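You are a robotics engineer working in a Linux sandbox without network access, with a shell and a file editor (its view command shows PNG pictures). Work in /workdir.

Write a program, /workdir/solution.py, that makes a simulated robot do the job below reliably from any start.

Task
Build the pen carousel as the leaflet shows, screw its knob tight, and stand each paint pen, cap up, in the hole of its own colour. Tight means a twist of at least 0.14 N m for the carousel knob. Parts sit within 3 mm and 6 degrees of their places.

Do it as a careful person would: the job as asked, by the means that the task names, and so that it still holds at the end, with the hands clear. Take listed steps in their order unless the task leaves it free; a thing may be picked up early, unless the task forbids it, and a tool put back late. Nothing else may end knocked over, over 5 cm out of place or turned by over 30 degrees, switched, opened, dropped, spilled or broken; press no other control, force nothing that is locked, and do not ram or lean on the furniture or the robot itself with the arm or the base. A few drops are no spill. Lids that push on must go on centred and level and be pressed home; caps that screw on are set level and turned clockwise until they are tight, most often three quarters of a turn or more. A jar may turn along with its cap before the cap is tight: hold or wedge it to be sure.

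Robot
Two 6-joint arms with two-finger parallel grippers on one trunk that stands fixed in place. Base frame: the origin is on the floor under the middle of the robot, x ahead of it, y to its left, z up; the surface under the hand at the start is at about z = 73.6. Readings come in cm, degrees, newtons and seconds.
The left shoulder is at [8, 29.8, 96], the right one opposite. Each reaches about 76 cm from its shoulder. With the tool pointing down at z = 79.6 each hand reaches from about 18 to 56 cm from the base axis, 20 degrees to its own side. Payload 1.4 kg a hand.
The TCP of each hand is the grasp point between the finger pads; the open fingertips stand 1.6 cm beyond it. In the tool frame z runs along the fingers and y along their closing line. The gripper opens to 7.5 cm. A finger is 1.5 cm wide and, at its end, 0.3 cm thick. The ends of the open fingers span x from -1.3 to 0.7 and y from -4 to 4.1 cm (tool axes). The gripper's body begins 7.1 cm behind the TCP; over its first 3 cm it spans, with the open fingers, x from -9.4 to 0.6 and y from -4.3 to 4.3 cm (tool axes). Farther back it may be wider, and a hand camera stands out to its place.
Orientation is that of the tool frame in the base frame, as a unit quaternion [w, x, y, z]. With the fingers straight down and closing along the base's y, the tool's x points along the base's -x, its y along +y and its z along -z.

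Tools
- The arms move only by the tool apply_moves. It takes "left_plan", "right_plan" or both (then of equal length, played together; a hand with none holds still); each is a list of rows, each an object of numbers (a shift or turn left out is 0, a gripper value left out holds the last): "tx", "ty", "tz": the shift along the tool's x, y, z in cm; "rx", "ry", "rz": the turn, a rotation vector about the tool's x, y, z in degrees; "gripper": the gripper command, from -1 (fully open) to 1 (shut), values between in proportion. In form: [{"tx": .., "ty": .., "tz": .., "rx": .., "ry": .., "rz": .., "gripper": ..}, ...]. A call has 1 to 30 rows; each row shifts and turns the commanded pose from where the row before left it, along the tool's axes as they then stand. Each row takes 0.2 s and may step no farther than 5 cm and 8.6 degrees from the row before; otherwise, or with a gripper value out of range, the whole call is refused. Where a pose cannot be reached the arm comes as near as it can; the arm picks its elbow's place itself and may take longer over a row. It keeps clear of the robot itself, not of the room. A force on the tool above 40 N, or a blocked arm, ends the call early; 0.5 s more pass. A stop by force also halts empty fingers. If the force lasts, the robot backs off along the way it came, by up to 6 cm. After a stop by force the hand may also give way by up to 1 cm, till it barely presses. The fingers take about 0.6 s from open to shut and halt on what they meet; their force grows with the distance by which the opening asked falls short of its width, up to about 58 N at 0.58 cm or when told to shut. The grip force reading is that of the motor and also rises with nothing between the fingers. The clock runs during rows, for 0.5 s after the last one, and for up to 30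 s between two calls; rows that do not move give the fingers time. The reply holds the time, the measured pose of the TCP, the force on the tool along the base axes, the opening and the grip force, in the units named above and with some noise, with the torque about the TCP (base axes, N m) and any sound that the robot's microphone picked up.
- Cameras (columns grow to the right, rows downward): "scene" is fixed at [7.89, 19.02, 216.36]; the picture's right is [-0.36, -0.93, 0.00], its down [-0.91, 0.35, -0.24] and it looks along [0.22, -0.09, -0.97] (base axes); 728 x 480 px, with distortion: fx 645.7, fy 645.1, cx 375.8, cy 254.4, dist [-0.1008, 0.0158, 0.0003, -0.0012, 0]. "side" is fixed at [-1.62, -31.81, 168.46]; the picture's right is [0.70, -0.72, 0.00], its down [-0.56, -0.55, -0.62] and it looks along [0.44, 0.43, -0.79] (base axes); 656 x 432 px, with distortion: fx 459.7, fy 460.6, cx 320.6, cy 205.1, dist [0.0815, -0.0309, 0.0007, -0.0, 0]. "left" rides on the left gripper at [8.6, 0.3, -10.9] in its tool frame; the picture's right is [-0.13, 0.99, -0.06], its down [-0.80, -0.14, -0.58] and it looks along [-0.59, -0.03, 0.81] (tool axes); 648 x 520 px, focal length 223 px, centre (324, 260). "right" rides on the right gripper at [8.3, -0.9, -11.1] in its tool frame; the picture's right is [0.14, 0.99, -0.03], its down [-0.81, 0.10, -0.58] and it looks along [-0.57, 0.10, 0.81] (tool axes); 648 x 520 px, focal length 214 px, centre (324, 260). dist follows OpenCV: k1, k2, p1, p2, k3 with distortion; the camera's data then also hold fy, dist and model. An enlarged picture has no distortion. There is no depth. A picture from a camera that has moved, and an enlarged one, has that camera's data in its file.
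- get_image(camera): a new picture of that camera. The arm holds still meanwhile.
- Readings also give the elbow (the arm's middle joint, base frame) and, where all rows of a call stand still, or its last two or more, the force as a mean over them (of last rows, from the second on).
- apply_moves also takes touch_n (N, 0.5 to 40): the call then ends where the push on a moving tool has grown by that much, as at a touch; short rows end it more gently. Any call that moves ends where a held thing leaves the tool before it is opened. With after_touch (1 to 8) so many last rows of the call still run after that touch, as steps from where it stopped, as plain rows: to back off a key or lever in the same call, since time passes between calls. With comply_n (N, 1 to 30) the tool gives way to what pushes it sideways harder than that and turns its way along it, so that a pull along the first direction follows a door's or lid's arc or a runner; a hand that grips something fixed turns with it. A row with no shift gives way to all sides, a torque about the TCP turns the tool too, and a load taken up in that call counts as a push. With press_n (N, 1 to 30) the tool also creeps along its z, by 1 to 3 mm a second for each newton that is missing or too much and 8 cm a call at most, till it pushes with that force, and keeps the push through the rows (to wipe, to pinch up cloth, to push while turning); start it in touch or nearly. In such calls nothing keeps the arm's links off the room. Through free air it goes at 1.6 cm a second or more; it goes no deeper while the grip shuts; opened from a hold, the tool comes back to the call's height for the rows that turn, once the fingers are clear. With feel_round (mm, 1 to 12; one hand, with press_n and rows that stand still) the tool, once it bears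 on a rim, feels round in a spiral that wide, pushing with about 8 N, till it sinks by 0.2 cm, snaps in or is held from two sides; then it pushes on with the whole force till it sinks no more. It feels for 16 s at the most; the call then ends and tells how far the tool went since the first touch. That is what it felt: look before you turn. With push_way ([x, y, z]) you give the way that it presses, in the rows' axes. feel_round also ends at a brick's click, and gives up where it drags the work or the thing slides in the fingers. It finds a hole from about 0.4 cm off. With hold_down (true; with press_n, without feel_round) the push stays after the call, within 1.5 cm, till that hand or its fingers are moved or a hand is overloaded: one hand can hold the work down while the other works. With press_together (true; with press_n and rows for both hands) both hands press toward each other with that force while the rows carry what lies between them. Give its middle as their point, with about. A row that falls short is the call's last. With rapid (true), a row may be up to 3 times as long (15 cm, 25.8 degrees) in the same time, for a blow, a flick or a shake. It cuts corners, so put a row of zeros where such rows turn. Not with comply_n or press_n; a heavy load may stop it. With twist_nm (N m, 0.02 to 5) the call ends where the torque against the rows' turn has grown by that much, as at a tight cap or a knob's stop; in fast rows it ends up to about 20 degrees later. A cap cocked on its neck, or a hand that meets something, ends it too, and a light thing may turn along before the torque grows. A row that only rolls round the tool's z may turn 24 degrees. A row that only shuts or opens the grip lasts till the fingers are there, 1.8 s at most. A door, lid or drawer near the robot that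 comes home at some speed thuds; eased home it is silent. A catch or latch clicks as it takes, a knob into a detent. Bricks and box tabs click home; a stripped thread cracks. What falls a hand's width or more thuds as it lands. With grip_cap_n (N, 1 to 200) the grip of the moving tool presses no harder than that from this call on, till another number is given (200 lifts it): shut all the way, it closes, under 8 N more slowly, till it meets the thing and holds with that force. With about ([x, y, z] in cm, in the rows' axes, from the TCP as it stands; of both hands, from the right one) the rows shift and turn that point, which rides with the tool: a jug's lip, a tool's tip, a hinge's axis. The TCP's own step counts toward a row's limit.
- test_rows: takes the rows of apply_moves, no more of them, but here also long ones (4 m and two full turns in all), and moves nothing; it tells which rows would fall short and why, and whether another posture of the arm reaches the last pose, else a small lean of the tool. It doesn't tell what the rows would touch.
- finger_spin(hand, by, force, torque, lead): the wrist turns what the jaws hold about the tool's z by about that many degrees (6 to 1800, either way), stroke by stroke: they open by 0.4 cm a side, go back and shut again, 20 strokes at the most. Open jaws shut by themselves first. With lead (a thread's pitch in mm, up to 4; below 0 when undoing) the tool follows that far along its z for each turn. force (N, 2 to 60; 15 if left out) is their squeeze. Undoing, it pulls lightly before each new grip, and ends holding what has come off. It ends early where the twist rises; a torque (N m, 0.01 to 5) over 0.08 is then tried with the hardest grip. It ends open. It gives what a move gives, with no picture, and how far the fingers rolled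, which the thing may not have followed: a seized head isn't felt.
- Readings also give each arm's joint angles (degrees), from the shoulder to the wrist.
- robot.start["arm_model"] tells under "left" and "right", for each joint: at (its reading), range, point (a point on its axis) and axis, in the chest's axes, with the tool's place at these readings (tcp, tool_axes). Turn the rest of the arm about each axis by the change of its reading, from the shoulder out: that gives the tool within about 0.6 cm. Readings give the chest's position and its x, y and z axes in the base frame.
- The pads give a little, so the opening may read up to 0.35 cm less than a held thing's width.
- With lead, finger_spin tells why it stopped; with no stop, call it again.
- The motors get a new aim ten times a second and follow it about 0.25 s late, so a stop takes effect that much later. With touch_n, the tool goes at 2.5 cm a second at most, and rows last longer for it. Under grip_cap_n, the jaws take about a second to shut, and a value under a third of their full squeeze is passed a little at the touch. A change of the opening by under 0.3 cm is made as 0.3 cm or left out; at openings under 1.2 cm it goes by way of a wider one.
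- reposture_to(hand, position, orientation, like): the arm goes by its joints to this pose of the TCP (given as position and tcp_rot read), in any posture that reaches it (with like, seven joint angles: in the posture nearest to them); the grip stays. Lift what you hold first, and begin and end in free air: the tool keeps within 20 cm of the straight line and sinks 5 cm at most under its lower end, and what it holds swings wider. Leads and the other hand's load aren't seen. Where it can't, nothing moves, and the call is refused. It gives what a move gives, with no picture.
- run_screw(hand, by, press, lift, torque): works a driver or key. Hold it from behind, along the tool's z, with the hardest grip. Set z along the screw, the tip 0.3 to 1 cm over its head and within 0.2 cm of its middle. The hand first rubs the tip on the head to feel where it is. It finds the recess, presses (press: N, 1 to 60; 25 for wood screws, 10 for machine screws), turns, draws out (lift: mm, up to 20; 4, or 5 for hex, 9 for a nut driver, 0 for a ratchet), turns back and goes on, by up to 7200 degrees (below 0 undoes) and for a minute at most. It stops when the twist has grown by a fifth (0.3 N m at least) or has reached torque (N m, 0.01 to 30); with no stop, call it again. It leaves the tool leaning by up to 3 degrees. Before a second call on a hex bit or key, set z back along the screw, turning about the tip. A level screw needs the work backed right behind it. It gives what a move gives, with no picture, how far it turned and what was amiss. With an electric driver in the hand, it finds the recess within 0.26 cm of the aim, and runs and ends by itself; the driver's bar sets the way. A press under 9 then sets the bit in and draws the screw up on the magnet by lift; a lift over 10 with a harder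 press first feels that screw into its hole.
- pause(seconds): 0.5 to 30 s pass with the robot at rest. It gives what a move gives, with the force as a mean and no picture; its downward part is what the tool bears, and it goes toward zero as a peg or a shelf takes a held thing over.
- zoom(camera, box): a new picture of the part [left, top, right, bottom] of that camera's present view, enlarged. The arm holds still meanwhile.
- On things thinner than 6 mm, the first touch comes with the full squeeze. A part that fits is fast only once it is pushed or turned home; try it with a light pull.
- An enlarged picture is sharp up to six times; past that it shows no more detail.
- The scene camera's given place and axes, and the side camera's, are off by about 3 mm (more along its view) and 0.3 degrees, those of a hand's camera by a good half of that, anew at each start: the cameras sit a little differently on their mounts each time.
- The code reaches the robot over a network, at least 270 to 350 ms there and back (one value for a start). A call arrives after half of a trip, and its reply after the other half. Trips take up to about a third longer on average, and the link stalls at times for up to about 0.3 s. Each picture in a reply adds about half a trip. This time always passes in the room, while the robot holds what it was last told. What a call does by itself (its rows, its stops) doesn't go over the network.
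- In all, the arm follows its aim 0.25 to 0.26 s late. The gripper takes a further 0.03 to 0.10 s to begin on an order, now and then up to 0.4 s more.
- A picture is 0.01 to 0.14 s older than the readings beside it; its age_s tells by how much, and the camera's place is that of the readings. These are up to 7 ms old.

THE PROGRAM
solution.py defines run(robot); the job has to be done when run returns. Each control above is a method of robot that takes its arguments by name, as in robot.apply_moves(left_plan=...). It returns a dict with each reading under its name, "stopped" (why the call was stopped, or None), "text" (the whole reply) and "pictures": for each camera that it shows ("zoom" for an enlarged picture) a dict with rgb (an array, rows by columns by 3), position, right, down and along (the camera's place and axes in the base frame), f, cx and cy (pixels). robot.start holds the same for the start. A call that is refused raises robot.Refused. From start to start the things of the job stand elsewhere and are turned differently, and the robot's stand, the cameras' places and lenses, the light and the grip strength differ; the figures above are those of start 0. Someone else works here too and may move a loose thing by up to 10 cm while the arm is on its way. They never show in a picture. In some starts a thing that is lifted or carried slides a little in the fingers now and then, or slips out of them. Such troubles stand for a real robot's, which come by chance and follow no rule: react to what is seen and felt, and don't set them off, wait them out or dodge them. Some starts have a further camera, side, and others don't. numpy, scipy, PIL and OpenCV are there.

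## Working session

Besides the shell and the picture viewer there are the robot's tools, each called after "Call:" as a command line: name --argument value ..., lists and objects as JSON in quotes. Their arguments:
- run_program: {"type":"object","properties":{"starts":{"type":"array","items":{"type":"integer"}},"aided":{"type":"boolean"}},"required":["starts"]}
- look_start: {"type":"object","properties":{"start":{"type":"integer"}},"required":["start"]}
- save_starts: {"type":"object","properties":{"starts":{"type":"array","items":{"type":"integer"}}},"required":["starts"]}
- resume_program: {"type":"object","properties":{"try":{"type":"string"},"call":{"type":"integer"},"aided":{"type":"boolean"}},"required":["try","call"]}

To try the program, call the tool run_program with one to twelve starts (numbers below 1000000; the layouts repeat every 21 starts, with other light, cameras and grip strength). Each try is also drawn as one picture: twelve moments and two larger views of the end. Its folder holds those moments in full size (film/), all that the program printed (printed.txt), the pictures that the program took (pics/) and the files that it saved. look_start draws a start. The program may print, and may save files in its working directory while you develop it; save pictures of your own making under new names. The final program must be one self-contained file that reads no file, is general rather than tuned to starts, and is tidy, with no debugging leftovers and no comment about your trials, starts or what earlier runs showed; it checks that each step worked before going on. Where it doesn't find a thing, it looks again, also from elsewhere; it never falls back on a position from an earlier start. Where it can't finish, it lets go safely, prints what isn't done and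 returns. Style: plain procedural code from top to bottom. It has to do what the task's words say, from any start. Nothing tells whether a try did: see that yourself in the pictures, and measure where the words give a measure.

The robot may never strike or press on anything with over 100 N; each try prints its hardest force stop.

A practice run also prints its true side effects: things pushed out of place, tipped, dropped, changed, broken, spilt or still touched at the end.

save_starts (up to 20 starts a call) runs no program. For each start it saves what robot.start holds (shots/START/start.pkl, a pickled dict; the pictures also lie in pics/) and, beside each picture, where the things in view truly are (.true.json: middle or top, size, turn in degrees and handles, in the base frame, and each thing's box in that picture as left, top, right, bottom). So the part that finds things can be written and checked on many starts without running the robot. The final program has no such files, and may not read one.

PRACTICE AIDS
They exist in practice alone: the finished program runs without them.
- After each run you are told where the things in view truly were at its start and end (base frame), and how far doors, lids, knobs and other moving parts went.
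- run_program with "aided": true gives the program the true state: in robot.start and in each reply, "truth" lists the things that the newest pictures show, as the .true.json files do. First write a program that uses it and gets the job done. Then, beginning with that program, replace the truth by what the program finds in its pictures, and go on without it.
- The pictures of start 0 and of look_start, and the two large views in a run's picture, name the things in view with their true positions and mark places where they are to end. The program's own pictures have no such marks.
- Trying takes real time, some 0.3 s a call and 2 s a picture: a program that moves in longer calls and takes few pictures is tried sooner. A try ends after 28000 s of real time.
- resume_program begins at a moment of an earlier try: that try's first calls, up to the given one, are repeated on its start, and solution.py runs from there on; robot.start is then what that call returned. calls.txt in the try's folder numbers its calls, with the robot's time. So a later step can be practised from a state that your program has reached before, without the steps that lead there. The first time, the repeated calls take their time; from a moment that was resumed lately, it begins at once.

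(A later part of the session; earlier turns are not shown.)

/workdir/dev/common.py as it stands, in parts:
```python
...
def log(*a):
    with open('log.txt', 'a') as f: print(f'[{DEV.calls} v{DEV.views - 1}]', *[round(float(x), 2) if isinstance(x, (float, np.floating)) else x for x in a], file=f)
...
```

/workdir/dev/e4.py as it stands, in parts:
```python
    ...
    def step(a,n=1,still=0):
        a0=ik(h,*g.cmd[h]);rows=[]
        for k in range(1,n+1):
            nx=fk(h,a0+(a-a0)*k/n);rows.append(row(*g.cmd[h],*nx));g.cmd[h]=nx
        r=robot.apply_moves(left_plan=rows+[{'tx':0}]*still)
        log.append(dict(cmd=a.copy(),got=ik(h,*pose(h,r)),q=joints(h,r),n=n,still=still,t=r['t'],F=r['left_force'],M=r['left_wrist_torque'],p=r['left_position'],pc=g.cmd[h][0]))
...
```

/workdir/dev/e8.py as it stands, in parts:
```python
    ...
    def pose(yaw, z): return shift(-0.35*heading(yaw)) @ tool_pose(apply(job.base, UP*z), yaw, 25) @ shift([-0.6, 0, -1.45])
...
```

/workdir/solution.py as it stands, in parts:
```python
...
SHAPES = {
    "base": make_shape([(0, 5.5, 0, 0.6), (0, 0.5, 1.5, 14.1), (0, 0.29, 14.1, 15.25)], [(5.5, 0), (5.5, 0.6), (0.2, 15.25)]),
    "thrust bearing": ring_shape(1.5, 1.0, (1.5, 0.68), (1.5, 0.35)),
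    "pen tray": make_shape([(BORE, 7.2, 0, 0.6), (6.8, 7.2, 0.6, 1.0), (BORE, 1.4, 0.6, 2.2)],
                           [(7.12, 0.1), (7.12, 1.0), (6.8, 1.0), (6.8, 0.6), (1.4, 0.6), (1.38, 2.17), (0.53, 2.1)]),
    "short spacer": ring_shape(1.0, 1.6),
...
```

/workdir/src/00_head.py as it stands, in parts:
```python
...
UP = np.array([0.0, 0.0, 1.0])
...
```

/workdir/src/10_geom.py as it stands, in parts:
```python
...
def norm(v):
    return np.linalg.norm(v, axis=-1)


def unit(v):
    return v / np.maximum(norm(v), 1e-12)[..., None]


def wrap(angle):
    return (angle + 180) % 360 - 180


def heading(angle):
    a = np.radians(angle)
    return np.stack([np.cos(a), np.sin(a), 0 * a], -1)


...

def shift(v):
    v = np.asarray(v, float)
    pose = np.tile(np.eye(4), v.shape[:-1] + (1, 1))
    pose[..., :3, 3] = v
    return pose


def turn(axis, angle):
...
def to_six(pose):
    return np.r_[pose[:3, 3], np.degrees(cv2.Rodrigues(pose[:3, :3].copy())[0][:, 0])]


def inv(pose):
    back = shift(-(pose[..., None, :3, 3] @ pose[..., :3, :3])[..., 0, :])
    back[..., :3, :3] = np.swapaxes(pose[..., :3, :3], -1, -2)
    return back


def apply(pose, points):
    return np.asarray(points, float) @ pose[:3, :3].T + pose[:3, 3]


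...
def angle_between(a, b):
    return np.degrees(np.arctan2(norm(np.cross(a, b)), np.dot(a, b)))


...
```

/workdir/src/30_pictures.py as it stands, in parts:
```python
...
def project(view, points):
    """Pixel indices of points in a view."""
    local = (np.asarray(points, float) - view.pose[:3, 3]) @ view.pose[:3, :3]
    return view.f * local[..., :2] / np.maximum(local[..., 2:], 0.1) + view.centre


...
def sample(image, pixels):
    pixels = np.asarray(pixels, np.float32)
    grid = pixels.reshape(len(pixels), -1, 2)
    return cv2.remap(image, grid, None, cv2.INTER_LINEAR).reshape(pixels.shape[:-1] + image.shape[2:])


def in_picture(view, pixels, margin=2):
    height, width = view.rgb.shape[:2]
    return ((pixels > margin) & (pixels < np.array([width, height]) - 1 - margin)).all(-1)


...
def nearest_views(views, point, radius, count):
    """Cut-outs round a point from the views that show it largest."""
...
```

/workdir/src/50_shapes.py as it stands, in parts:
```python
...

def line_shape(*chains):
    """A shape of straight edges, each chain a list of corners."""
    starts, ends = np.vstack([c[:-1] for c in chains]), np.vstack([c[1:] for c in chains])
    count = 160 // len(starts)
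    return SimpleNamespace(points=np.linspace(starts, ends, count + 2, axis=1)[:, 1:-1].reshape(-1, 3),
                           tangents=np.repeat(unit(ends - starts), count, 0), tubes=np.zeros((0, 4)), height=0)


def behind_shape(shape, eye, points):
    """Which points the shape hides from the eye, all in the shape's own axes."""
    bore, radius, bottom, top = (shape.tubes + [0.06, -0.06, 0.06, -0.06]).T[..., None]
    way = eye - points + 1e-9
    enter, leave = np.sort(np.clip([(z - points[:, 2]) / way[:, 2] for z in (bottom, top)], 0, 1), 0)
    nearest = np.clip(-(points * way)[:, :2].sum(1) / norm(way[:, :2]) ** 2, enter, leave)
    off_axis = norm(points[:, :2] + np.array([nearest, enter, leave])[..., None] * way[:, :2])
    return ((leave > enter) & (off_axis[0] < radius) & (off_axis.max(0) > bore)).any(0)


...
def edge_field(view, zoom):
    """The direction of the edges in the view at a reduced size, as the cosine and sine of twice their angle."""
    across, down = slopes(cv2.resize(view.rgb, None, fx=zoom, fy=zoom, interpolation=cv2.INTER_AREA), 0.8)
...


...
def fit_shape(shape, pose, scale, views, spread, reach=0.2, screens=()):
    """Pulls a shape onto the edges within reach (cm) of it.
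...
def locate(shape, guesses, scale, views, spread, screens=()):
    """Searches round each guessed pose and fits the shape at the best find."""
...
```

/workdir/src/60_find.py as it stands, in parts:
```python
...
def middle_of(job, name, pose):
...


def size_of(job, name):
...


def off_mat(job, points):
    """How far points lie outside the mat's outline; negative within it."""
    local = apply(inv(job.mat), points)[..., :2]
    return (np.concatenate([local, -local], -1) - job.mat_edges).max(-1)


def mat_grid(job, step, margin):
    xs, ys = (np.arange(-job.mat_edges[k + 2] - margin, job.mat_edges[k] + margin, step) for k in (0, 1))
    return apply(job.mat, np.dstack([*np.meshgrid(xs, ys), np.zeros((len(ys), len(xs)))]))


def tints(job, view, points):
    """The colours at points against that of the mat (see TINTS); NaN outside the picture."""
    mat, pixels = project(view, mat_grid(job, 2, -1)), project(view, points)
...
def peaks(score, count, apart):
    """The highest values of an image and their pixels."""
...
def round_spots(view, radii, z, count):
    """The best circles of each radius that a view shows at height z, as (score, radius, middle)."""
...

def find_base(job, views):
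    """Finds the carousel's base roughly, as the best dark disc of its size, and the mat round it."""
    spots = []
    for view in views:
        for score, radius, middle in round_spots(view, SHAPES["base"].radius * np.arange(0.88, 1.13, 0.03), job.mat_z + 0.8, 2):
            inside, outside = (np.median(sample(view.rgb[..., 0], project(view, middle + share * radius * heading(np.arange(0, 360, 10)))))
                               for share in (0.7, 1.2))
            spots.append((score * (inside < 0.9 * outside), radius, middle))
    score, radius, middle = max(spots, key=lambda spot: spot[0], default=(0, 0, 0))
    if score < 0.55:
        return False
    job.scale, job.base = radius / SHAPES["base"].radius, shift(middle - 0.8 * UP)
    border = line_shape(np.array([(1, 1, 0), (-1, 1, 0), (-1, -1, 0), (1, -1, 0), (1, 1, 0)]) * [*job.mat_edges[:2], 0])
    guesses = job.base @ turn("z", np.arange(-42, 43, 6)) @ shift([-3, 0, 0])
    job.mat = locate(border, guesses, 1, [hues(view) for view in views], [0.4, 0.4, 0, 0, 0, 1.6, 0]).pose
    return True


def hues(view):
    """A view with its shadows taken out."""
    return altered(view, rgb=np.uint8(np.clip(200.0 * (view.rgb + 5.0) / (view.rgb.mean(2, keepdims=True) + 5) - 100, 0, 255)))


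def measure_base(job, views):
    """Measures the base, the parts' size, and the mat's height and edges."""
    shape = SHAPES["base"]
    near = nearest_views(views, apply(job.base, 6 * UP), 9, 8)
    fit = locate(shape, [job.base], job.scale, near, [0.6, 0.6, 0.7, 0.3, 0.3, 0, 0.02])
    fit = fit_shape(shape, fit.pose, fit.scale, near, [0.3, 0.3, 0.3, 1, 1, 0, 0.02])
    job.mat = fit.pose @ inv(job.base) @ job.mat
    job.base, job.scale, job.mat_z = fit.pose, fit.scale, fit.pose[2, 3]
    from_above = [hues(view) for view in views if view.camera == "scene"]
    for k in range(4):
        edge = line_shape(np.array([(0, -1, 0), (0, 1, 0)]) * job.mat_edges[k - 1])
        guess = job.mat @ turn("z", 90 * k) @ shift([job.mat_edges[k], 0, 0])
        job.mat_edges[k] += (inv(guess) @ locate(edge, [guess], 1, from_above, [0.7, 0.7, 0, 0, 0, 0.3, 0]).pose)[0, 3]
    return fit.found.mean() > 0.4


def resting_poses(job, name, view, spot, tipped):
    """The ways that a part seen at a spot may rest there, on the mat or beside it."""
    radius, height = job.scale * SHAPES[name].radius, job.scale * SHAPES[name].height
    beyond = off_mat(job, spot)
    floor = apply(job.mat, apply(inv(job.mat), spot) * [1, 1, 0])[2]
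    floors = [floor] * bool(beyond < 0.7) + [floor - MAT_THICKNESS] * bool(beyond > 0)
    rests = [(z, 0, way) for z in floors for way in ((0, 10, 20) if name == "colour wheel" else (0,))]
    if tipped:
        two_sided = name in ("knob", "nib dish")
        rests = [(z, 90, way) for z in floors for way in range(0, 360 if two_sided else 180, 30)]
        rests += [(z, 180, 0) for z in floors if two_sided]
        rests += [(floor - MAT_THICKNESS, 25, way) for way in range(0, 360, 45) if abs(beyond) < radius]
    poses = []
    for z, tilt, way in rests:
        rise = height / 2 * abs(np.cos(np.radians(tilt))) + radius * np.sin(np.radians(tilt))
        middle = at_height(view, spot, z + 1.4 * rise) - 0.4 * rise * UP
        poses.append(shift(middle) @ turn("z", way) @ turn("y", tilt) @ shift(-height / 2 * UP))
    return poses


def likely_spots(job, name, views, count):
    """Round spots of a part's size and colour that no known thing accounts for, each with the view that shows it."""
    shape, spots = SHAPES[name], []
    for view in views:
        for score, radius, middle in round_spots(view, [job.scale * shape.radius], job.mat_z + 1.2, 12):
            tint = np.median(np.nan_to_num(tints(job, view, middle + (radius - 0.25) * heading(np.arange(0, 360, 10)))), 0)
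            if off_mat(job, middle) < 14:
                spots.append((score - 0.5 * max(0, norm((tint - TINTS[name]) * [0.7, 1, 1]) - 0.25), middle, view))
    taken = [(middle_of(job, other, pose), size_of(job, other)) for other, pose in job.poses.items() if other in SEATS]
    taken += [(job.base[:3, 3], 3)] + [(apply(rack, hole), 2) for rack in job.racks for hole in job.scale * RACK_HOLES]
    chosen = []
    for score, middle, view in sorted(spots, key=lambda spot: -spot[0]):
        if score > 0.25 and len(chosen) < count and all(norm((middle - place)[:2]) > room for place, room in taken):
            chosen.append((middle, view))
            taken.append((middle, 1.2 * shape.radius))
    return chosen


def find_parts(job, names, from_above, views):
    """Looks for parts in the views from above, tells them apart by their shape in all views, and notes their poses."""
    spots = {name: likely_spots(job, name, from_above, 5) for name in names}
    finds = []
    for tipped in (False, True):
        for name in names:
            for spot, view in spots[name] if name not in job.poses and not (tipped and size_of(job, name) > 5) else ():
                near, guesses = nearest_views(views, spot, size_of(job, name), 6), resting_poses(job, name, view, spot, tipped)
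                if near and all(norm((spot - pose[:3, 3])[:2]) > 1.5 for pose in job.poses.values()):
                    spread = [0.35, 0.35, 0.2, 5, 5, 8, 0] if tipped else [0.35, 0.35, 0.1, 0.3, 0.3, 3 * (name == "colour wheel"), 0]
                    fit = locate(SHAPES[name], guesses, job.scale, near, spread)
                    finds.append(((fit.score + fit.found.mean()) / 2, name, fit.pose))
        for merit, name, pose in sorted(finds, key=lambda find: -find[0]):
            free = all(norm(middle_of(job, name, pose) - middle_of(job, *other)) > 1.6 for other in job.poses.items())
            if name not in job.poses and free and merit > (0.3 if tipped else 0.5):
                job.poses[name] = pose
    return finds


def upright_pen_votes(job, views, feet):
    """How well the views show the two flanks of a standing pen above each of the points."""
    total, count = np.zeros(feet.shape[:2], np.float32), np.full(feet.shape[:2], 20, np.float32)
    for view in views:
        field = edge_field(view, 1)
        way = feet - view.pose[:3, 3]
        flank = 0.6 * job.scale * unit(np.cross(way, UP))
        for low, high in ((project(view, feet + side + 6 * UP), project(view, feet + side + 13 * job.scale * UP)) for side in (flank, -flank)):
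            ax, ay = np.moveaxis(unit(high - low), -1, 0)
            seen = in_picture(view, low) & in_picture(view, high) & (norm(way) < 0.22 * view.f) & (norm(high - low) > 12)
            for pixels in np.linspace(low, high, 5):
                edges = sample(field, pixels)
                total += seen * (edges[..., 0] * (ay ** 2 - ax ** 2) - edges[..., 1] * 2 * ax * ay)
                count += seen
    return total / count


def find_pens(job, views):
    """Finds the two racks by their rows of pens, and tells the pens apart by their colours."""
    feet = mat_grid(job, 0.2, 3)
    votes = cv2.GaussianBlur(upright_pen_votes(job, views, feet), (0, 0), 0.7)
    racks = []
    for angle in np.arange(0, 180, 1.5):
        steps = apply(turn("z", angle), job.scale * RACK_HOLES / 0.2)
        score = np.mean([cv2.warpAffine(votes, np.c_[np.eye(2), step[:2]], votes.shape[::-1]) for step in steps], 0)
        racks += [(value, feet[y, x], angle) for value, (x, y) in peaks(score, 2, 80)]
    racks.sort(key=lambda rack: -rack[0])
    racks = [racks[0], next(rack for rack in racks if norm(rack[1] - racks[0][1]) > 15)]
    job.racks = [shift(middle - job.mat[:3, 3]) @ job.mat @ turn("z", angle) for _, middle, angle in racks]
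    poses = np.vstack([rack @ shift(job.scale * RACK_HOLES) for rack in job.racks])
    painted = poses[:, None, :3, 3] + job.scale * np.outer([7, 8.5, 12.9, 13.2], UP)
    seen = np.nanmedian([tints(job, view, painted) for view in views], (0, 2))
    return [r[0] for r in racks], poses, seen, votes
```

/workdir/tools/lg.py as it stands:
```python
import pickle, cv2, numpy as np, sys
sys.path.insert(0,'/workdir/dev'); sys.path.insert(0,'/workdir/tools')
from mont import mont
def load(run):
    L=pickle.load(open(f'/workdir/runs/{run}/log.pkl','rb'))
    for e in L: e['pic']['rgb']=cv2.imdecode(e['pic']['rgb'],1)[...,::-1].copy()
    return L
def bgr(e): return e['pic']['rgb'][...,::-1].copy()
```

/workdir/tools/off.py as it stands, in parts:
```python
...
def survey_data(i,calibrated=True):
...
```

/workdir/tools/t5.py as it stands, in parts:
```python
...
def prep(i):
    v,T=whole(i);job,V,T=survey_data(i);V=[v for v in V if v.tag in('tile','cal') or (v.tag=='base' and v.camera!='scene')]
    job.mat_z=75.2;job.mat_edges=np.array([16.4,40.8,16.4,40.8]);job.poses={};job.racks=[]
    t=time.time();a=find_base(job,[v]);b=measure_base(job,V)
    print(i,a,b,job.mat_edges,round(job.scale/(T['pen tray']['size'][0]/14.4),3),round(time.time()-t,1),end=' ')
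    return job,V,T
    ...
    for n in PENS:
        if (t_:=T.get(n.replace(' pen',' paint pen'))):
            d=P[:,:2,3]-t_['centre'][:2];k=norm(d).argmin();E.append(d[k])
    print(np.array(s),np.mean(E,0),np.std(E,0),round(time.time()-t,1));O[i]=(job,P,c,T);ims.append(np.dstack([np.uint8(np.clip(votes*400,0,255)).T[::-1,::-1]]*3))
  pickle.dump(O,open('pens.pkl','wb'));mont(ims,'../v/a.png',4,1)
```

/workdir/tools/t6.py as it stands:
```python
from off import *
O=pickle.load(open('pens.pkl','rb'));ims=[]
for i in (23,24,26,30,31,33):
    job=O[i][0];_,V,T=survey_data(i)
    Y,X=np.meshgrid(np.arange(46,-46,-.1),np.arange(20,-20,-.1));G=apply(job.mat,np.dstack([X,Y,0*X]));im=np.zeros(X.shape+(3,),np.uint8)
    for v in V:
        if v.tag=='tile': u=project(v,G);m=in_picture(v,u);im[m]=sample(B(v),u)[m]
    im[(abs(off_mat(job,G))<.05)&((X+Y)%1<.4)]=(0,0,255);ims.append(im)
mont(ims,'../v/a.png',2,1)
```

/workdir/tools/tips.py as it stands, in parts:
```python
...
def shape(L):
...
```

View /workdir/v/a.png

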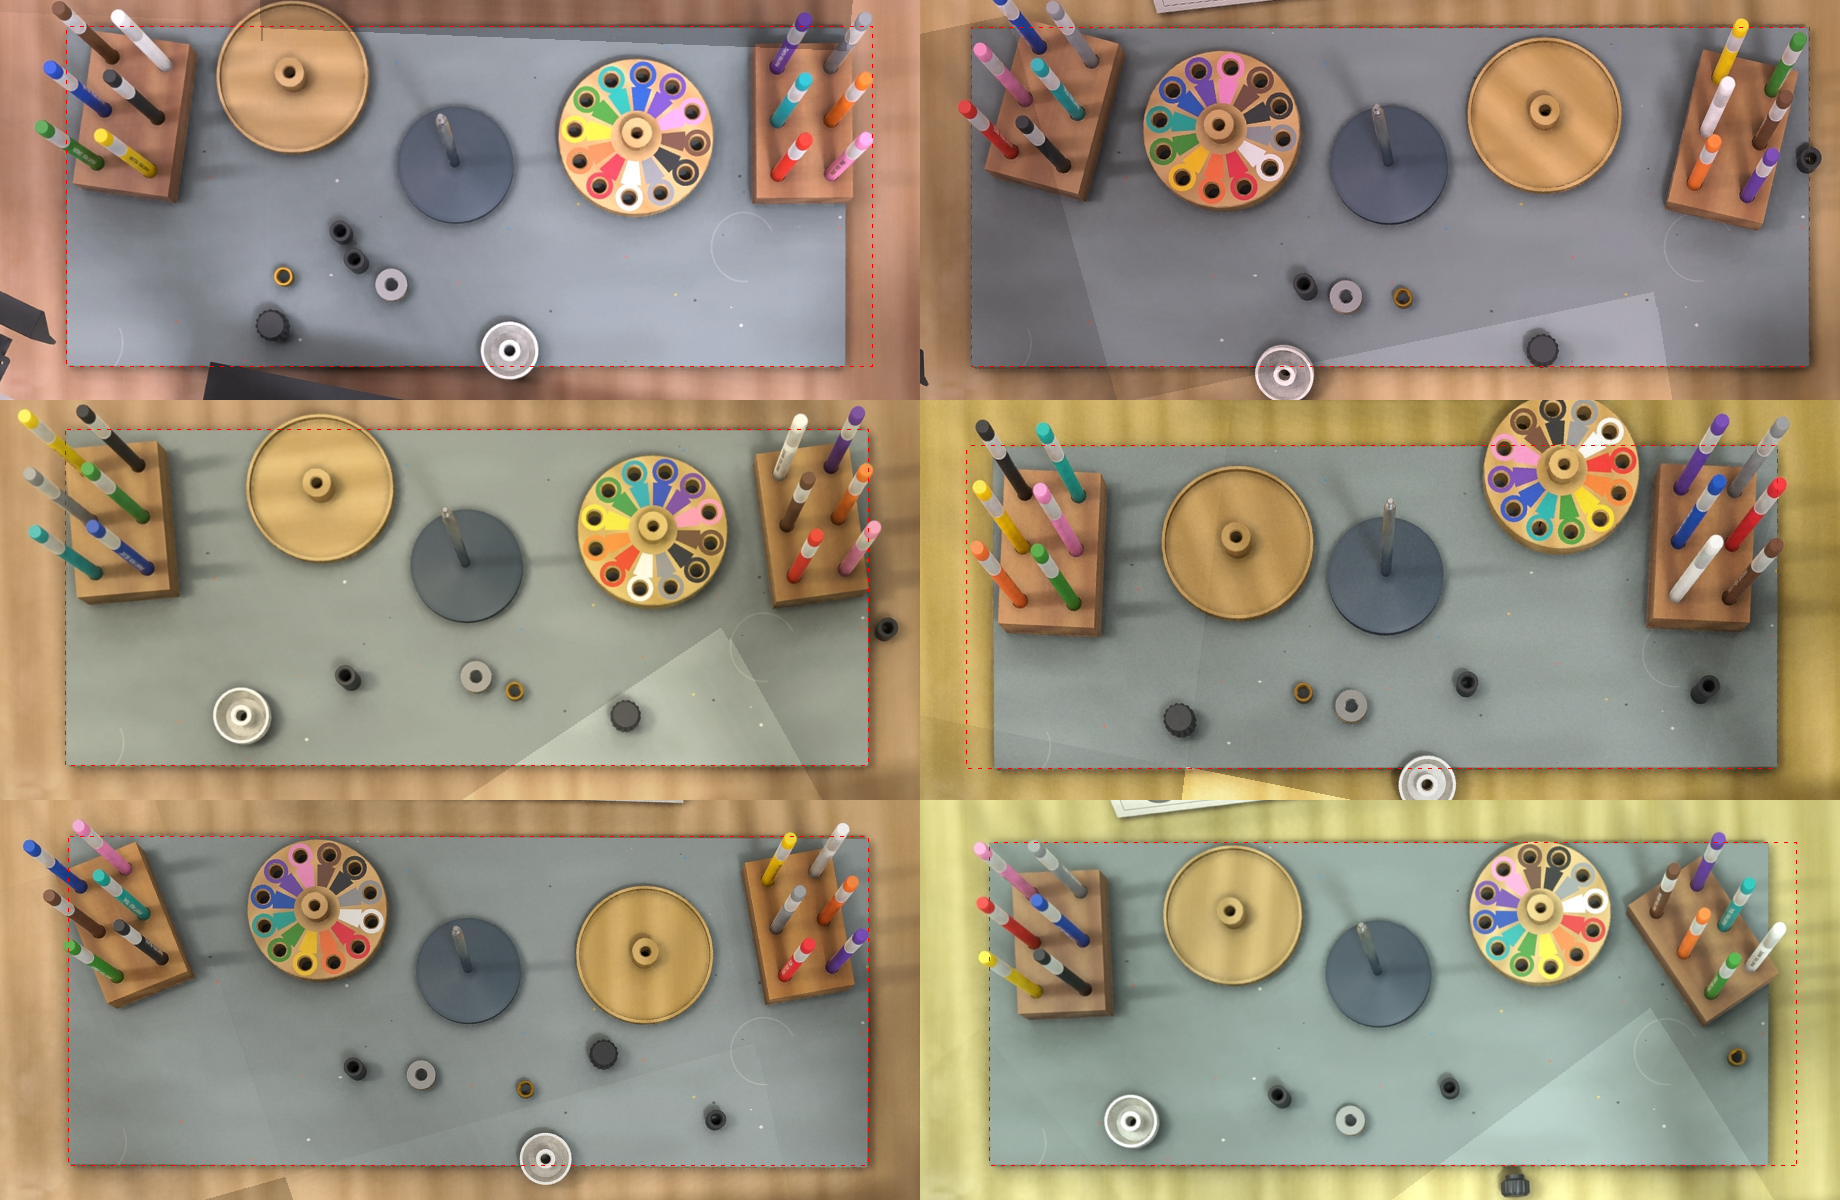

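```bash
cd /workdir; python3 - <<'E'
import re
s=open('/workdir/src/50_shapes.py').read()
a=s.index('def line_shape');b=s.index('def behind_shape');s=s[:a]+s[b:]
open('/workdir/src/50_shapes.py','w').write(s)
s=open('src/60_find.py').read()
a=s.index('def find_base');b=s.index('def resting_poses')
s=s[:a]+'''def find_base(job, views):
    """Finds the carousel's base roughly, as the best dark disc of its size."""
    spots = []
    for view in views:
        for score, radius, middle in round_spots(view, SHAPES["base"].radius * np.arange(0.88, 1.13, 0.03), job.mat_z + 0.8, 2):
            rings = middle + radius * np.multiply.outer([0.7, 1.2], heading(np.arange(0, 360, 10)))
            inside, outside = np.median(sample(view.rgb[..., 0], project(view, rings)), 1)
            spots.append((score * (inside < 0.9 * outside), radius, middle))
    score, radius, middle = max(spots, key=lambda spot: spot[0], default=(0, 0, 0))
    if score > 0.55:
        job.scale, job.base = radius / SHAPES["base"].radius, shift(middle - 0.8 * UP)
    return score > 0.55


def mat_edge(job, views, angle, about_at, half_length):
    """Where the grey mat gives way to the wooden table along a heading from the base, and how sharply."""
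    distances = about_at + np.arange(-4, 4, 0.1)
    points = apply(job.base @ turn("z", angle), grid(distances, half_length * np.linspace(-1, 1, 60)))
    total, count = 0, 1e-3
    for view in views:
        pixels = project(view, points)
        warmth, seen = np.log(sample(view.rgb, pixels) + 10.0) @ [1, 0, -1], in_picture(view, pixels)
        total += ((warmth[:, 4:] - warmth[:, :-4]) * (seen[:, 4:] & seen[:, :-4])).sum(0)
        count += (seen[:, 4:] & seen[:, :-4]).sum(0)
    return (total / count).max(), distances[2 + (total / count).argmax()]


def find_mat(job, views):
    """Turns the base's frame square with the mat, and measures how far the mat reaches behind, left, ahead and right."""
    job.base = job.base @ turn("z", max(np.arange(-45, 45, 0.3), key=lambda angle: mat_edge(job, views, angle + 180, 19.5, 35)))
    sides = ((0, 13.5, 35), (90, 40.5, 15), (180, 19.5, 35), (270, 40.5, 15))
    job.mat_edges = np.array([mat_edge(job, views, *side)[1] for side in sides])


def measure_base(job, views):
    """Measures the parts' size on the two large discs, and then the base's pose."""
    tray, sizes = SHAPES["pen tray"], []
    spots = [spot for view in from_above(views) for spot in round_spots(view, [job.scale * tray.radius], job.mat_z + 1, 2)]
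    for _, _, middle in sorted(spots, key=lambda spot: -spot[0])[:8]:
        near = nearest_views(views, middle, 8, 6)
        if near:
            sizes.append(locate(tray, [shift(middle - UP)], job.scale, near, [0.6, 0.6, 0.7, 0.3, 0.3, 0, 0.03]))
    job.scale = max(sizes, key=lambda fit: fit.found.mean()).scale
    near = nearest_views(views, apply(job.base, 6 * UP), 9, 8)
    fit = locate(SHAPES["base"], [job.base], job.scale, near, [0.6, 0.6, 0.7, 0.3, 0.3, 0, 0])
    fit = fit_shape(SHAPES["base"], fit.pose, job.scale, near, [0.3, 0.3, 0.3, 1, 1, 0, 0])
    job.base, job.mat_z = fit.pose, fit.pose[2, 3]
    return fit.found.mean(), apply(inv(job.base), max(sizes, key=lambda fit: fit.found.mean()).pose[:3,3])[2]


'''+s[b:]
s=s.replace('job.mat)','job.base)').replace('job.mat,','job.base,').replace('job.mat[','job.base[').replace('job.mat @','job.base @')
s=s.replace('''def mat_grid(job, step, margin):
    xs, ys = (np.arange(-job.mat_edges[k + 2] - margin, job.mat_edges[k] + margin, step) for k in (0, 1))
    return apply(job.base, np.dstack([*np.meshgrid(xs, ys), np.zeros((len(ys), len(xs)))]))
''','''def mat_grid(job, step, margin):
    return apply(job.base, grid(*(np.arange(-job.mat_edges[k + 2] - margin, job.mat_edges[k] + margin, step) for k in (0, 1))))


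def from_above(views):
    return [view for view in views if view.camera == "scene"]
''')
a=s.index('def upright_pen_votes');b=s.index('def find_pens')
s=s[:a]+'''def upright_pen_votes(job, views, feet):
    """How well the views show both flanks of a standing pen above each of the points."""
    total, count = np.zeros(feet.shape[:2], np.float32), np.full(feet.shape[:2], 2, np.float32)
    for view in views:
        field, way = edge_field(view, 1), feet - view.pose[:3, 3]
        flank, flanks = 0.6 * job.scale * unit(np.cross(way, UP)), []
        for side in (flank, -flank):
            low, high = (project(view, feet + side + z * job.scale * UP) for z in (6, 13.3))
            ax, ay = np.moveaxis(unit(high - low), -1, 0)
            edges = np.mean([sample(field, pixels) for pixels in np.linspace(np.float32(low), np.float32(high), 6)], 0)
            flanks.append(edges[..., 0] * (ay ** 2 - ax ** 2) - edges[..., 1] * 2 * ax * ay)
        weight = in_picture(view, low) * in_picture(view, high) * np.clip(norm(high - low) / 30 - 0.5, 0, 1.5)
        total += weight * np.minimum(*flanks)
        count += weight
    return total / count


'''+s[b:]
s=s.replace('''    votes = cv2.GaussianBlur(upright_pen_votes(job, views, feet), (0, 0), 0.7)
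''','''    votes = upright_pen_votes(job, views, feet)
    votes = cv2.GaussianBlur(votes, (0, 0), 0.7) - cv2.GaussianBlur(votes, (0, 0), 6)
''')
s=s.replace('''    racks = [racks[0], next(''','''    ALL = racks
    racks = [racks[0], next(''').replace("return [r[0] for r in racks],","return [r[0] for r in racks]+[next(q[0] for q in ALL if norm(q[1]-r[1])<15 and (norm(q[1]-r[1])>1.5 or abs(wrap(2*(q[2]-r[2])))>24)) for r in racks],")
open('src/60_find.py','w').write(s)
s=open('src/10_geom.py').read()
s=s.replace('''def shift(v):''','''def grid(xs, ys):
    return np.dstack([*np.meshgrid(xs, ys), np.zeros((len(ys), len(xs)))])


def shift(v):''')
open('src/10_geom.py','w').write(s)
s=open('tools/t5.py').read()
s=s.replace('b=measure_base(job,V)','find_mat(job,[v]);a=to_six(job.base)[5].round(1);b=np.array(measure_base(job,V));find_mat(job,from_above(V))').replace('print(i,a,b,','print(i,a,to_six(job.base)[5].round(1),b,')
open('tools/t5.py','w').write(s)
E
cd tools; python3 t5.py; sed -i 's/job.mat,/job.base,/; s/np.arange(20,-20/np.arange(17,-23/' t6.py; python3 t6.py
```

```text
21 -9.6 -9.6 [0.52 0.33] [14.  40.9 19.5 40.8] 1.04 2.6 [0.18 0.18 0.16 0.16] [-0.61  0.03] [0.23 0.21] 2.4
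22 12.9 12.9 [0.78 0.01] [13.3 41.2 19.1 41.2] 1.0 2.3 [0.26 0.24 0.17 0.17] [-0.57 -0.16] [0.08 0.06] 2.0
23 11.1 11.1 [0.7 0.8] [13.9 38.9 20.1 39.1] 1.011 2.5 [0.28 0.23 0.2  0.18] [-0.4  -0.14] [0.14 0.11] 2.3
24 9.0 9.3 [0.68 0.18] [13.8 41.8 20.  41.9] 1.014 2.6 [0.29 0.23 0.23 0.16] [0.02 0.03] [0.21 0.1 ] 2.3
25 0.3 0.3 [0.74 0.  ] [13.3 38.8 19.  38.8] 1.003 2.7 [0.28 0.22 0.19 0.15] [-0.81 -0.25] [0.06 0.08] 2.1
26 -11.7 -11.4 [0.81 0.03] [13.8 40.2 19.7 40.1] 1.005 2.5 [0.26 0.25 0.17 0.16] [-1.03 -0.37] [0.16 0.13] 2.2
27 9.0 9.3 [0.62 0.36] [13.3 41.  19.4 41. ] 1.024 2.8 [0.27 0.26 0.2  0.19] [-0.18 -0.28] [0.15 0.13] 2.3
28 14.7 14.7 [0.54 0.42] [13.6 39.  19.5 39.2] 1.041 2.6 [0.2  0.15 0.15 0.13] [-0.79 -0.27] [0.21 0.18] 2.1
29 -2.4 -2.7 [ 0.76 -0.  ] [13.5 38.9 19.1 38.8] 1.0 2.5 [0.27 0.26 0.2  0.18] [-0.73  0.15] [0.14 0.05] 2.1
30 -9.0 -8.7 [ 0.78 -0.02] [13.3 39.3 19.  39.2] 1.0 2.6 [0.31 0.28 0.21 0.2 ] [0.31 0.24] [0.09 0.05] 2.1
31 -4.5 -4.8 [ 0.76 -0.05] [13.6 40.  19.3 40. ] 1.0 2.6 [0.25 0.22 0.16 0.16] [0.36 0.  ] [0.24 0.04] 2.3
32 6.9 6.9 [0.78 0.01] [13.9 40.1 19.7 40. ] 1.001 2.7 [0.3  0.28 0.2  0.18] [ 0.09 -0.19] [0.1  0.06] 2.2
33 -4.8 -4.8 [0.78 0.  ] [13.3 38.9 18.9 39. ] 0.997 2.6 [0.29 0.29 0.2  0.2 ] [ 0.27 -0.03] [0.06 0.11] 2.1
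34 -7.8 -7.8 [ 0.77 -0.02] [13.3 40.5 19.  40.5] 1.003 2.6 [0.26 0.25 0.18 0.18] [-0.13  0.12] [0.08 0.18] 2.2
35 -7.5 -7.5 [0.63 0.45] [13.  39.3 18.5 39.2] 1.027 2.7 [0.25 0.22 0.18 0.17] [-0.68 -0.1 ] [0.16 0.13] 2.2
36 -9.9 -9.9 [ 0.77 -0.02] [13.3 40.5 19.  40.5] 1.0 2.5 [0.28 0.23 0.2  0.16] [-0.71 -0.54] [0.14 0.12] 2.2
37 14.1 14.1 [0.75 0.  ] [13.3 39.2 19.  39.2] 1.002 2.4 [0.29 0.27 0.2  0.19] [-0.48  0.03] [0.11 0.05] 2.1
38 0.3 0.3 [ 0.76 -0.01] [13.8 39.6 19.6 39.6] 1.001 2.4 [0.3  0.28 0.2  0.21] [ 0.18 -0.26] [0.2  0.05] 2.1
39 -4.8 -4.8 [0.6  0.34] [13.1 41.2 18.8 41.3] 1.037 2.5 [0.21 0.21 0.15 0.16] [-0.05 -0.27] [0.19 0.17] 2.2
40 -0.6 -0.6 [ 0.78 -0.03] [13.8 40.9 19.6 40.9] 0.999 2.7 [0.29 0.28 0.2  0.19] [-0.06 -0.09] [0.06 0.07] 2.3
```

View /workdir/v/a.png

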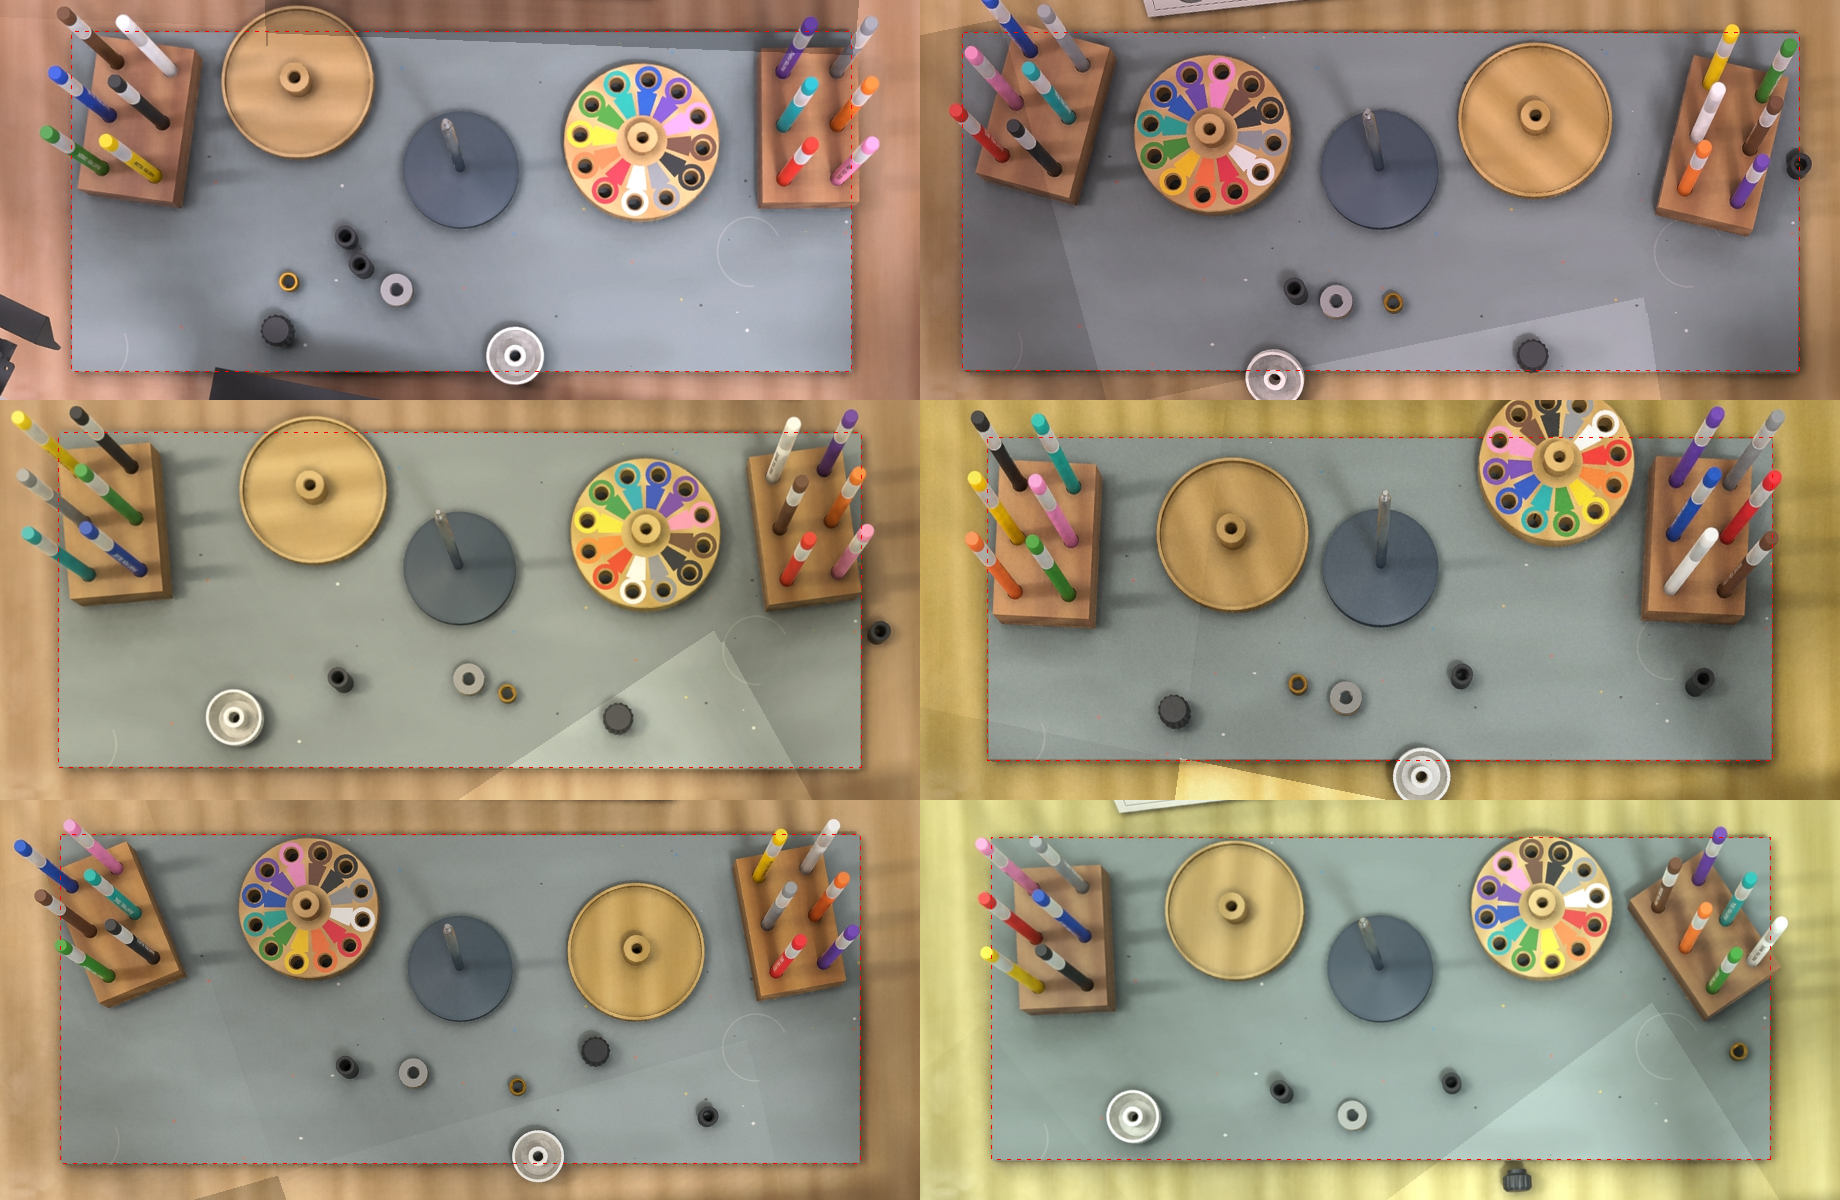

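```bash
cd /workdir; python3 - <<'E'
s=open('src/60_find.py').read()
a=s.index('def measure_base');b=s.index('def resting_poses')
s=s[:a]+'''def measure_base(job, views):
    """Measures the base's pose and, on it, the size of all the parts."""
    near = nearest_views(views, apply(job.base, 6 * UP), 9, 8)
    fits = [locate(SHAPES["base"], [job.base], job.scale * share, near, [0.6, 0.6, 0.8, 0.3, 0.3, 0, 0.02])
            for share in np.arange(0.92, 1.04, 0.016)]
    fit = max(fits, key=lambda fit: fit.found.mean())
    fit = fit_shape(SHAPES["base"], fit.pose, fit.scale, near, [0.3, 0.3, 0.3, 1, 1, 0, 0.02])
    job.base, job.scale, job.mat_z = fit.pose, fit.scale, fit.pose[2, 3]
    return fit.found.mean()


'''+s[b:]
s=s.replace('''        score = np.mean([cv2.warpAffine(votes, np.c_[np.eye(2), step[:2]], votes.shape[::-1]) for step in steps], 0)
        racks += [(value, feet[y, x], angle) for value, (x, y) in peaks(score, 2, 80)]''','''        each = np.array([cv2.warpAffine(votes, np.c_[np.eye(2), step[:2]], votes.shape[::-1]) for step in steps])
        racks += [(value, feet[y, x], angle) for value, (x, y) in peaks(each.mean(0) + 0.5 * each.min(0), 2, 80)]''')
s=s.replace('def find_parts(job, names, from_above, views)','def find_parts(job, names, overviews, views)').replace('likely_spots(job, name, from_above, 5)','likely_spots(job, name, overviews, 5)')
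open('src/60_find.py','w').write(s)
E
cd tools; python3 t5.py; cat > t7.py <<'E'
from off import *
O=pickle.load(open('pens.pkl','rb'));C=[]
for i,(job,P,c,T) in O.items():
    K=[norm(P[:,:2,3]-T[n.replace(' pen',' paint pen')]['centre'][:2]).argmin() for n in PENS[:9]]
    K+=sorted(set(range(12))-set(K),key=lambda k:c[k,0]);C.append(c[K])
C=np.array(C);print(C.mean(0),C.std(0),sep='\n');Z=C-C.mean(1,keepdims=True);M=Z.mean(0)
for z in Z:
    D=norm(z[:,None]-M)**2;r,k=linear_sum_assignment(D);S=D+D.T-np.diag(D)-np.diag(D)[:,None]+9*np.eye(12);print((r==k).all(),np.sqrt(np.diag(D).max()).round(2),S.min().round(2),np.unravel_index(S.argmin(),S.shape)[0],end=' | ')
E
python3 t7.py; cat > t8.py <<'E'
from off import *
O=pickle.load(open('pens.pkl','rb'));J={}
for i in (map(int,sys.argv[1:]) if sys.argv[1:] else O):
    job,P,c,T=O[i];_,V,T=survey_data(i);V=[v for v in V if v.tag in('tile','cal')];t=time.time()
    F=find_parts(job,list(SEATS),from_above(V),V);d=middle_of(job,'pen tray',job.poses['pen tray'])-T['pen tray']['centre'];print(i%21,round(time.time()-t,1),end=': ')
    for n in SEATS:
        if n not in job.poses: print(n,'MISSING',[round(f[0],2) for f in F if f[1]==n],end=' ');continue
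        m=[f[0] for f in F if f[2] is job.poses[n]][0];o=max([f[0] for f in F if f[1]==n and norm(f[2][:3,3]-job.poses[n][:3,3])>3],default=0)
        e=norm(middle_of(job,n,job.poses[n])-d-T[n]['centre']) if n in T else 0;tl=angle_between(job.poses[n][:3,2],UP)
        print(f"{n[:4]} {m:.2f}/{o:.2f}"+(f" ERR{e:.1f}" if e>.45 else '')+(f" tilt{tl:.0f}({T.get(n,{}).get('tilt')})" if tl>3 or T.get(n,{}).get('tilt',0)>3 else ''),end=' | ')
    print();J[i]=job
if not sys.argv[1:]: pickle.dump(J,open('jobs.pkl','wb'))
E
python3 t8.py
```

```text
21 -9.6 -9.6 0.7727043167483292 [13.7 40.7 19.6 40.7] 0.996 3.2 [0.35 0.34 0.2  0.23] [-0.5   0.01] [0.1  0.09] 2.4
22 12.9 12.9 0.780306493709218 [13.4 41.2 19.1 41.2] 0.999 2.9 [0.38 0.35 0.17 0.16] [-0.58 -0.16] [0.08 0.06] 2.0
23 11.1 11.1 0.7658005319772119 [13.9 38.9 20.  38.9] 0.999 3.0 [0.43 0.34 0.2  0.19] [-0.3  -0.21] [0.05 0.12] 2.3
24 9.0 9.3 0.7536455700262229 [13.9 41.8 19.9 41.8] 1.0 3.0 [0.43 0.3  0.24 0.15] [-0.05 -0.1 ] [0.03 0.13] 2.2
25 0.3 0.3 0.7438654595067717 [13.3 38.8 19.  38.8] 1.005 2.9 [0.39 0.3  0.19 0.15] [-0.79 -0.24] [0.06 0.08] 2.0
26 -11.7 -11.4 0.8083921257286079 [13.8 40.2 19.8 40.1] 1.006 2.9 [0.38 0.33 0.18 0.16] [-0.9 -0.3] [0.18 0.06] 2.3
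27 9.0 9.3 0.742050597306682 [13.5 40.8 19.1 40.9] 0.997 2.9 [0.4  0.38 0.2  0.18] [-0.21 -0.22] [0.13 0.04] 2.1
28 14.7 14.7 0.7757196298819102 [13.6 38.9 19.4 39. ] 0.996 2.9 [0.4  0.3  0.19 0.15] [-0.96 -0.17] [0.08 0.18] 2.1
29 -2.4 -2.7 0.7650267456893127 [13.5 38.9 19.2 38.8] 1.001 2.8 [0.38 0.35 0.21 0.19] [-0.82  0.16] [0.14 0.06] 2.1
30 -9.0 -8.7 0.7855440745321032 [13.3 39.3 19.  39.2] 0.999 3.0 [0.43 0.4  0.21 0.19] [0.31 0.22] [0.11 0.07] 2.2
31 -4.5 -4.8 0.7556762614343738 [13.6 40.  19.3 40. ] 1.002 3.2 [0.33 0.29 0.18 0.15] [0.38 0.01] [0.24 0.04] 2.3
32 6.9 6.9 0.7799608898415197 [13.9 40.1 19.7 40. ] 1.002 3.1 [0.39 0.37 0.2  0.17] [-0.01 -0.11] [0.06 0.14] 2.3
33 -4.8 -4.8 0.781950017230238 [13.3 38.9 18.9 39. ] 0.998 3.0 [0.42 0.4  0.19 0.19] [ 0.29 -0.03] [0.06 0.11] 2.1
34 -7.8 -7.8 0.7657341824110725 [13.3 40.5 19.  40.5] 1.002 3.0 [0.36 0.34 0.17 0.19] [-0.14  0.12] [0.08 0.18] 2.1
35 -7.5 -7.5 0.765260449482427 [13.  39.1 18.5 39. ] 1.001 3.1 [0.36 0.35 0.17 0.18] [-0.75  0.  ] [0.08 0.09] 2.3
36 -9.9 -9.9 0.7745276761310175 [13.3 40.5 19.  40.5] 1.002 2.9 [0.39 0.31 0.2  0.15] [-0.79 -0.52] [0.07 0.11] 2.2
37 14.1 14.1 0.7483312764344143 [13.3 39.2 19.  39.2] 1.002 2.8 [0.41 0.4  0.2  0.18] [-0.48  0.03] [0.11 0.05] 2.0
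38 0.3 0.3 0.7561870441960992 [13.8 39.6 19.6 39.6] 1.001 2.9 [0.43 0.39 0.19 0.2 ] [ 0.18 -0.26] [0.2  0.05] 2.2
39 -4.8 -4.8 0.7554829628018063 [13.1 41.1 18.7 41. ] 1.003 2.9 [0.33 0.32 0.16 0.16] [-0.14 -0.27] [0.1  0.18] 2.2
40 -0.6 -0.6 0.7867849977550679 [13.7 40.9 19.6 41. ] 1.001 3.0 [0.41 0.4  0.21 0.18] [0.03 0.02] [0.15 0.08] 2.2
[[-0.38  1.02 -0.45]
 [-0.17  1.04 -0.02]
 [-0.12  1.23  0.47]
 [-0.44  0.03  0.5 ]
 [-0.24 -0.89  0.37]
 [-0.42 -0.94 -0.18]
 [-0.25 -0.35 -0.49]
 [ 0.18  0.15 -0.36]
 [-0.51  0.38 -0.06]
 [-0.83 -0.02 -0.04]
 [-0.01 -0.04 -0.04]
 [ 0.42 -0.02 -0.03]]
[[0.07 0.15 0.09]
 [0.1  0.16 0.06]
 [0.1  0.19 0.08]
 [0.1  0.05 0.06]
 [0.11 0.15 0.07]
 [0.09 0.16 0.04]
 [0.1  0.04 0.04]
 [0.1  0.04 0.04]
 [0.09 0.07 0.02]
 [0.06 0.03 0.01]
 [0.11 0.02 0.01]
 [0.09 0.02 0.01]]
True 0.35 0.27 10 | True 0.27 0.37 7 | True 0.43 0.32 10 | True 0.11 0.33 7 | True 0.13 0.39 7 | True 0.19 0.37 7 | True 0.25 0.28 7 | True 0.19 0.26 10 | True 0.3 0.32 0 | True 0.26 0.36 10 | True 0.46 0.26 10 | True 0.17 0.37 7 | True 0.24 0.39 7 | True 0.18 0.28 10 | True 0.16 0.24 10 | True 0.19 0.36 7 | True 0.19 0.3 7 | True 0.27 0.36 7 | True 0.19 0.25 7 | True 0.16 0.31 7 | Traceback (most recent call last):
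  File "/workdir/tools/t8.py", line 5, in <module>
    F=find_parts(job,list(SEATS),from_above(V),V);d=middle_of(job,'pen tray',job.poses['pen tray'])-T['pen tray']['centre'];print(i%21,round(time.time()-t,1),end=': ')
                                                                             ~~~~~~~~~^^^^^^^^^^^^
KeyError: 'pen tray'
```

```bash
cd /workdir/tools; cat > t9.py <<'E'
from off import *
O=pickle.load(open('pens.pkl','rb'))
for i in (21,22,25):
  job,P,c,T=O[i];_,V,T=survey_data(i);V=[v for v in V if v.tag in('tile','cal')]
  for n in ('pen tray','colour wheel'):
    for spot,view in likely_spots(job,n,from_above(V),5):
        near=nearest_views(V,spot,size_of(job,n),6);f=locate(SHAPES[n],resting_poses(job,n,view,spot,False),job.scale,near,[.35,.35,.1,.3,.3,3,0])
        print(n,spot,np.nanmedian(tints(job,view,spot+6.9*job.scale*heading(np.arange(0,360,10))),0),f.score,f.found)
E
python3 t9.py
```

```text
pen tray [47.43 -6.01 76.17] [0.19 0.46 0.07] 0.38871703296899796 [0.44 0.44 0.45 0.44 0.4  0.44]
colour wheel [47.37 -5.82 76.17] [0.18 0.5  0.08] 0.5934779793024063 [0.63 0.52 0.55 0.47 0.46 0.51]
colour wheel [50.86 27.05 76.17] [-0.29  0.18  0.01] 0.20756351202726364 [0.17 0.23 0.22 0.21 0.21 0.21]
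pen tray [ 57.41 -16.87  75.76] [0.28 0.46 0.07] 0.3600520081818104 [0.32 0.27 0.38 0.36 0.3  0.37]
pen tray [50.19 17.4  75.76] [0.06 0.42 0.05] 0.7293917387723923 [0.85 0.8  0.82 0.84 0.81 0.81]
colour wheel [ 57.62 -16.65  75.76] [0.25 0.47 0.08] 0.6168363466858864 [0.62 0.6  0.63 0.61 0.6  0.62]
colour wheel [50.62 18.07 75.76] [-0.21  0.29  0.02] 0.19731318391859531 [0.19 0.23 0.23 0.21 0.17 0.26]
pen tray [53.94 25.11 75.89] [0.28 0.46 0.03] 0.6733141168951988 [0.85 0.73 0.74 0.75 0.76 0.73]
pen tray [71.22 18.9  75.89] [0.11 0.54 0.13] 0.049291644238110166 [0.09 0.13 0.12 0.14 0.11 0.12]
colour wheel [53.58 24.12 75.89] [-0.03  0.45  0.03] 0.1703643463551998 [0.17 0.14 0.18 0.18 0.17 0.21]
colour wheel [71.06 18.93 75.89] [0.1  0.54 0.13] 0.06002098193857819 [0.1  0.11 0.12 0.1  0.11 0.11]
```

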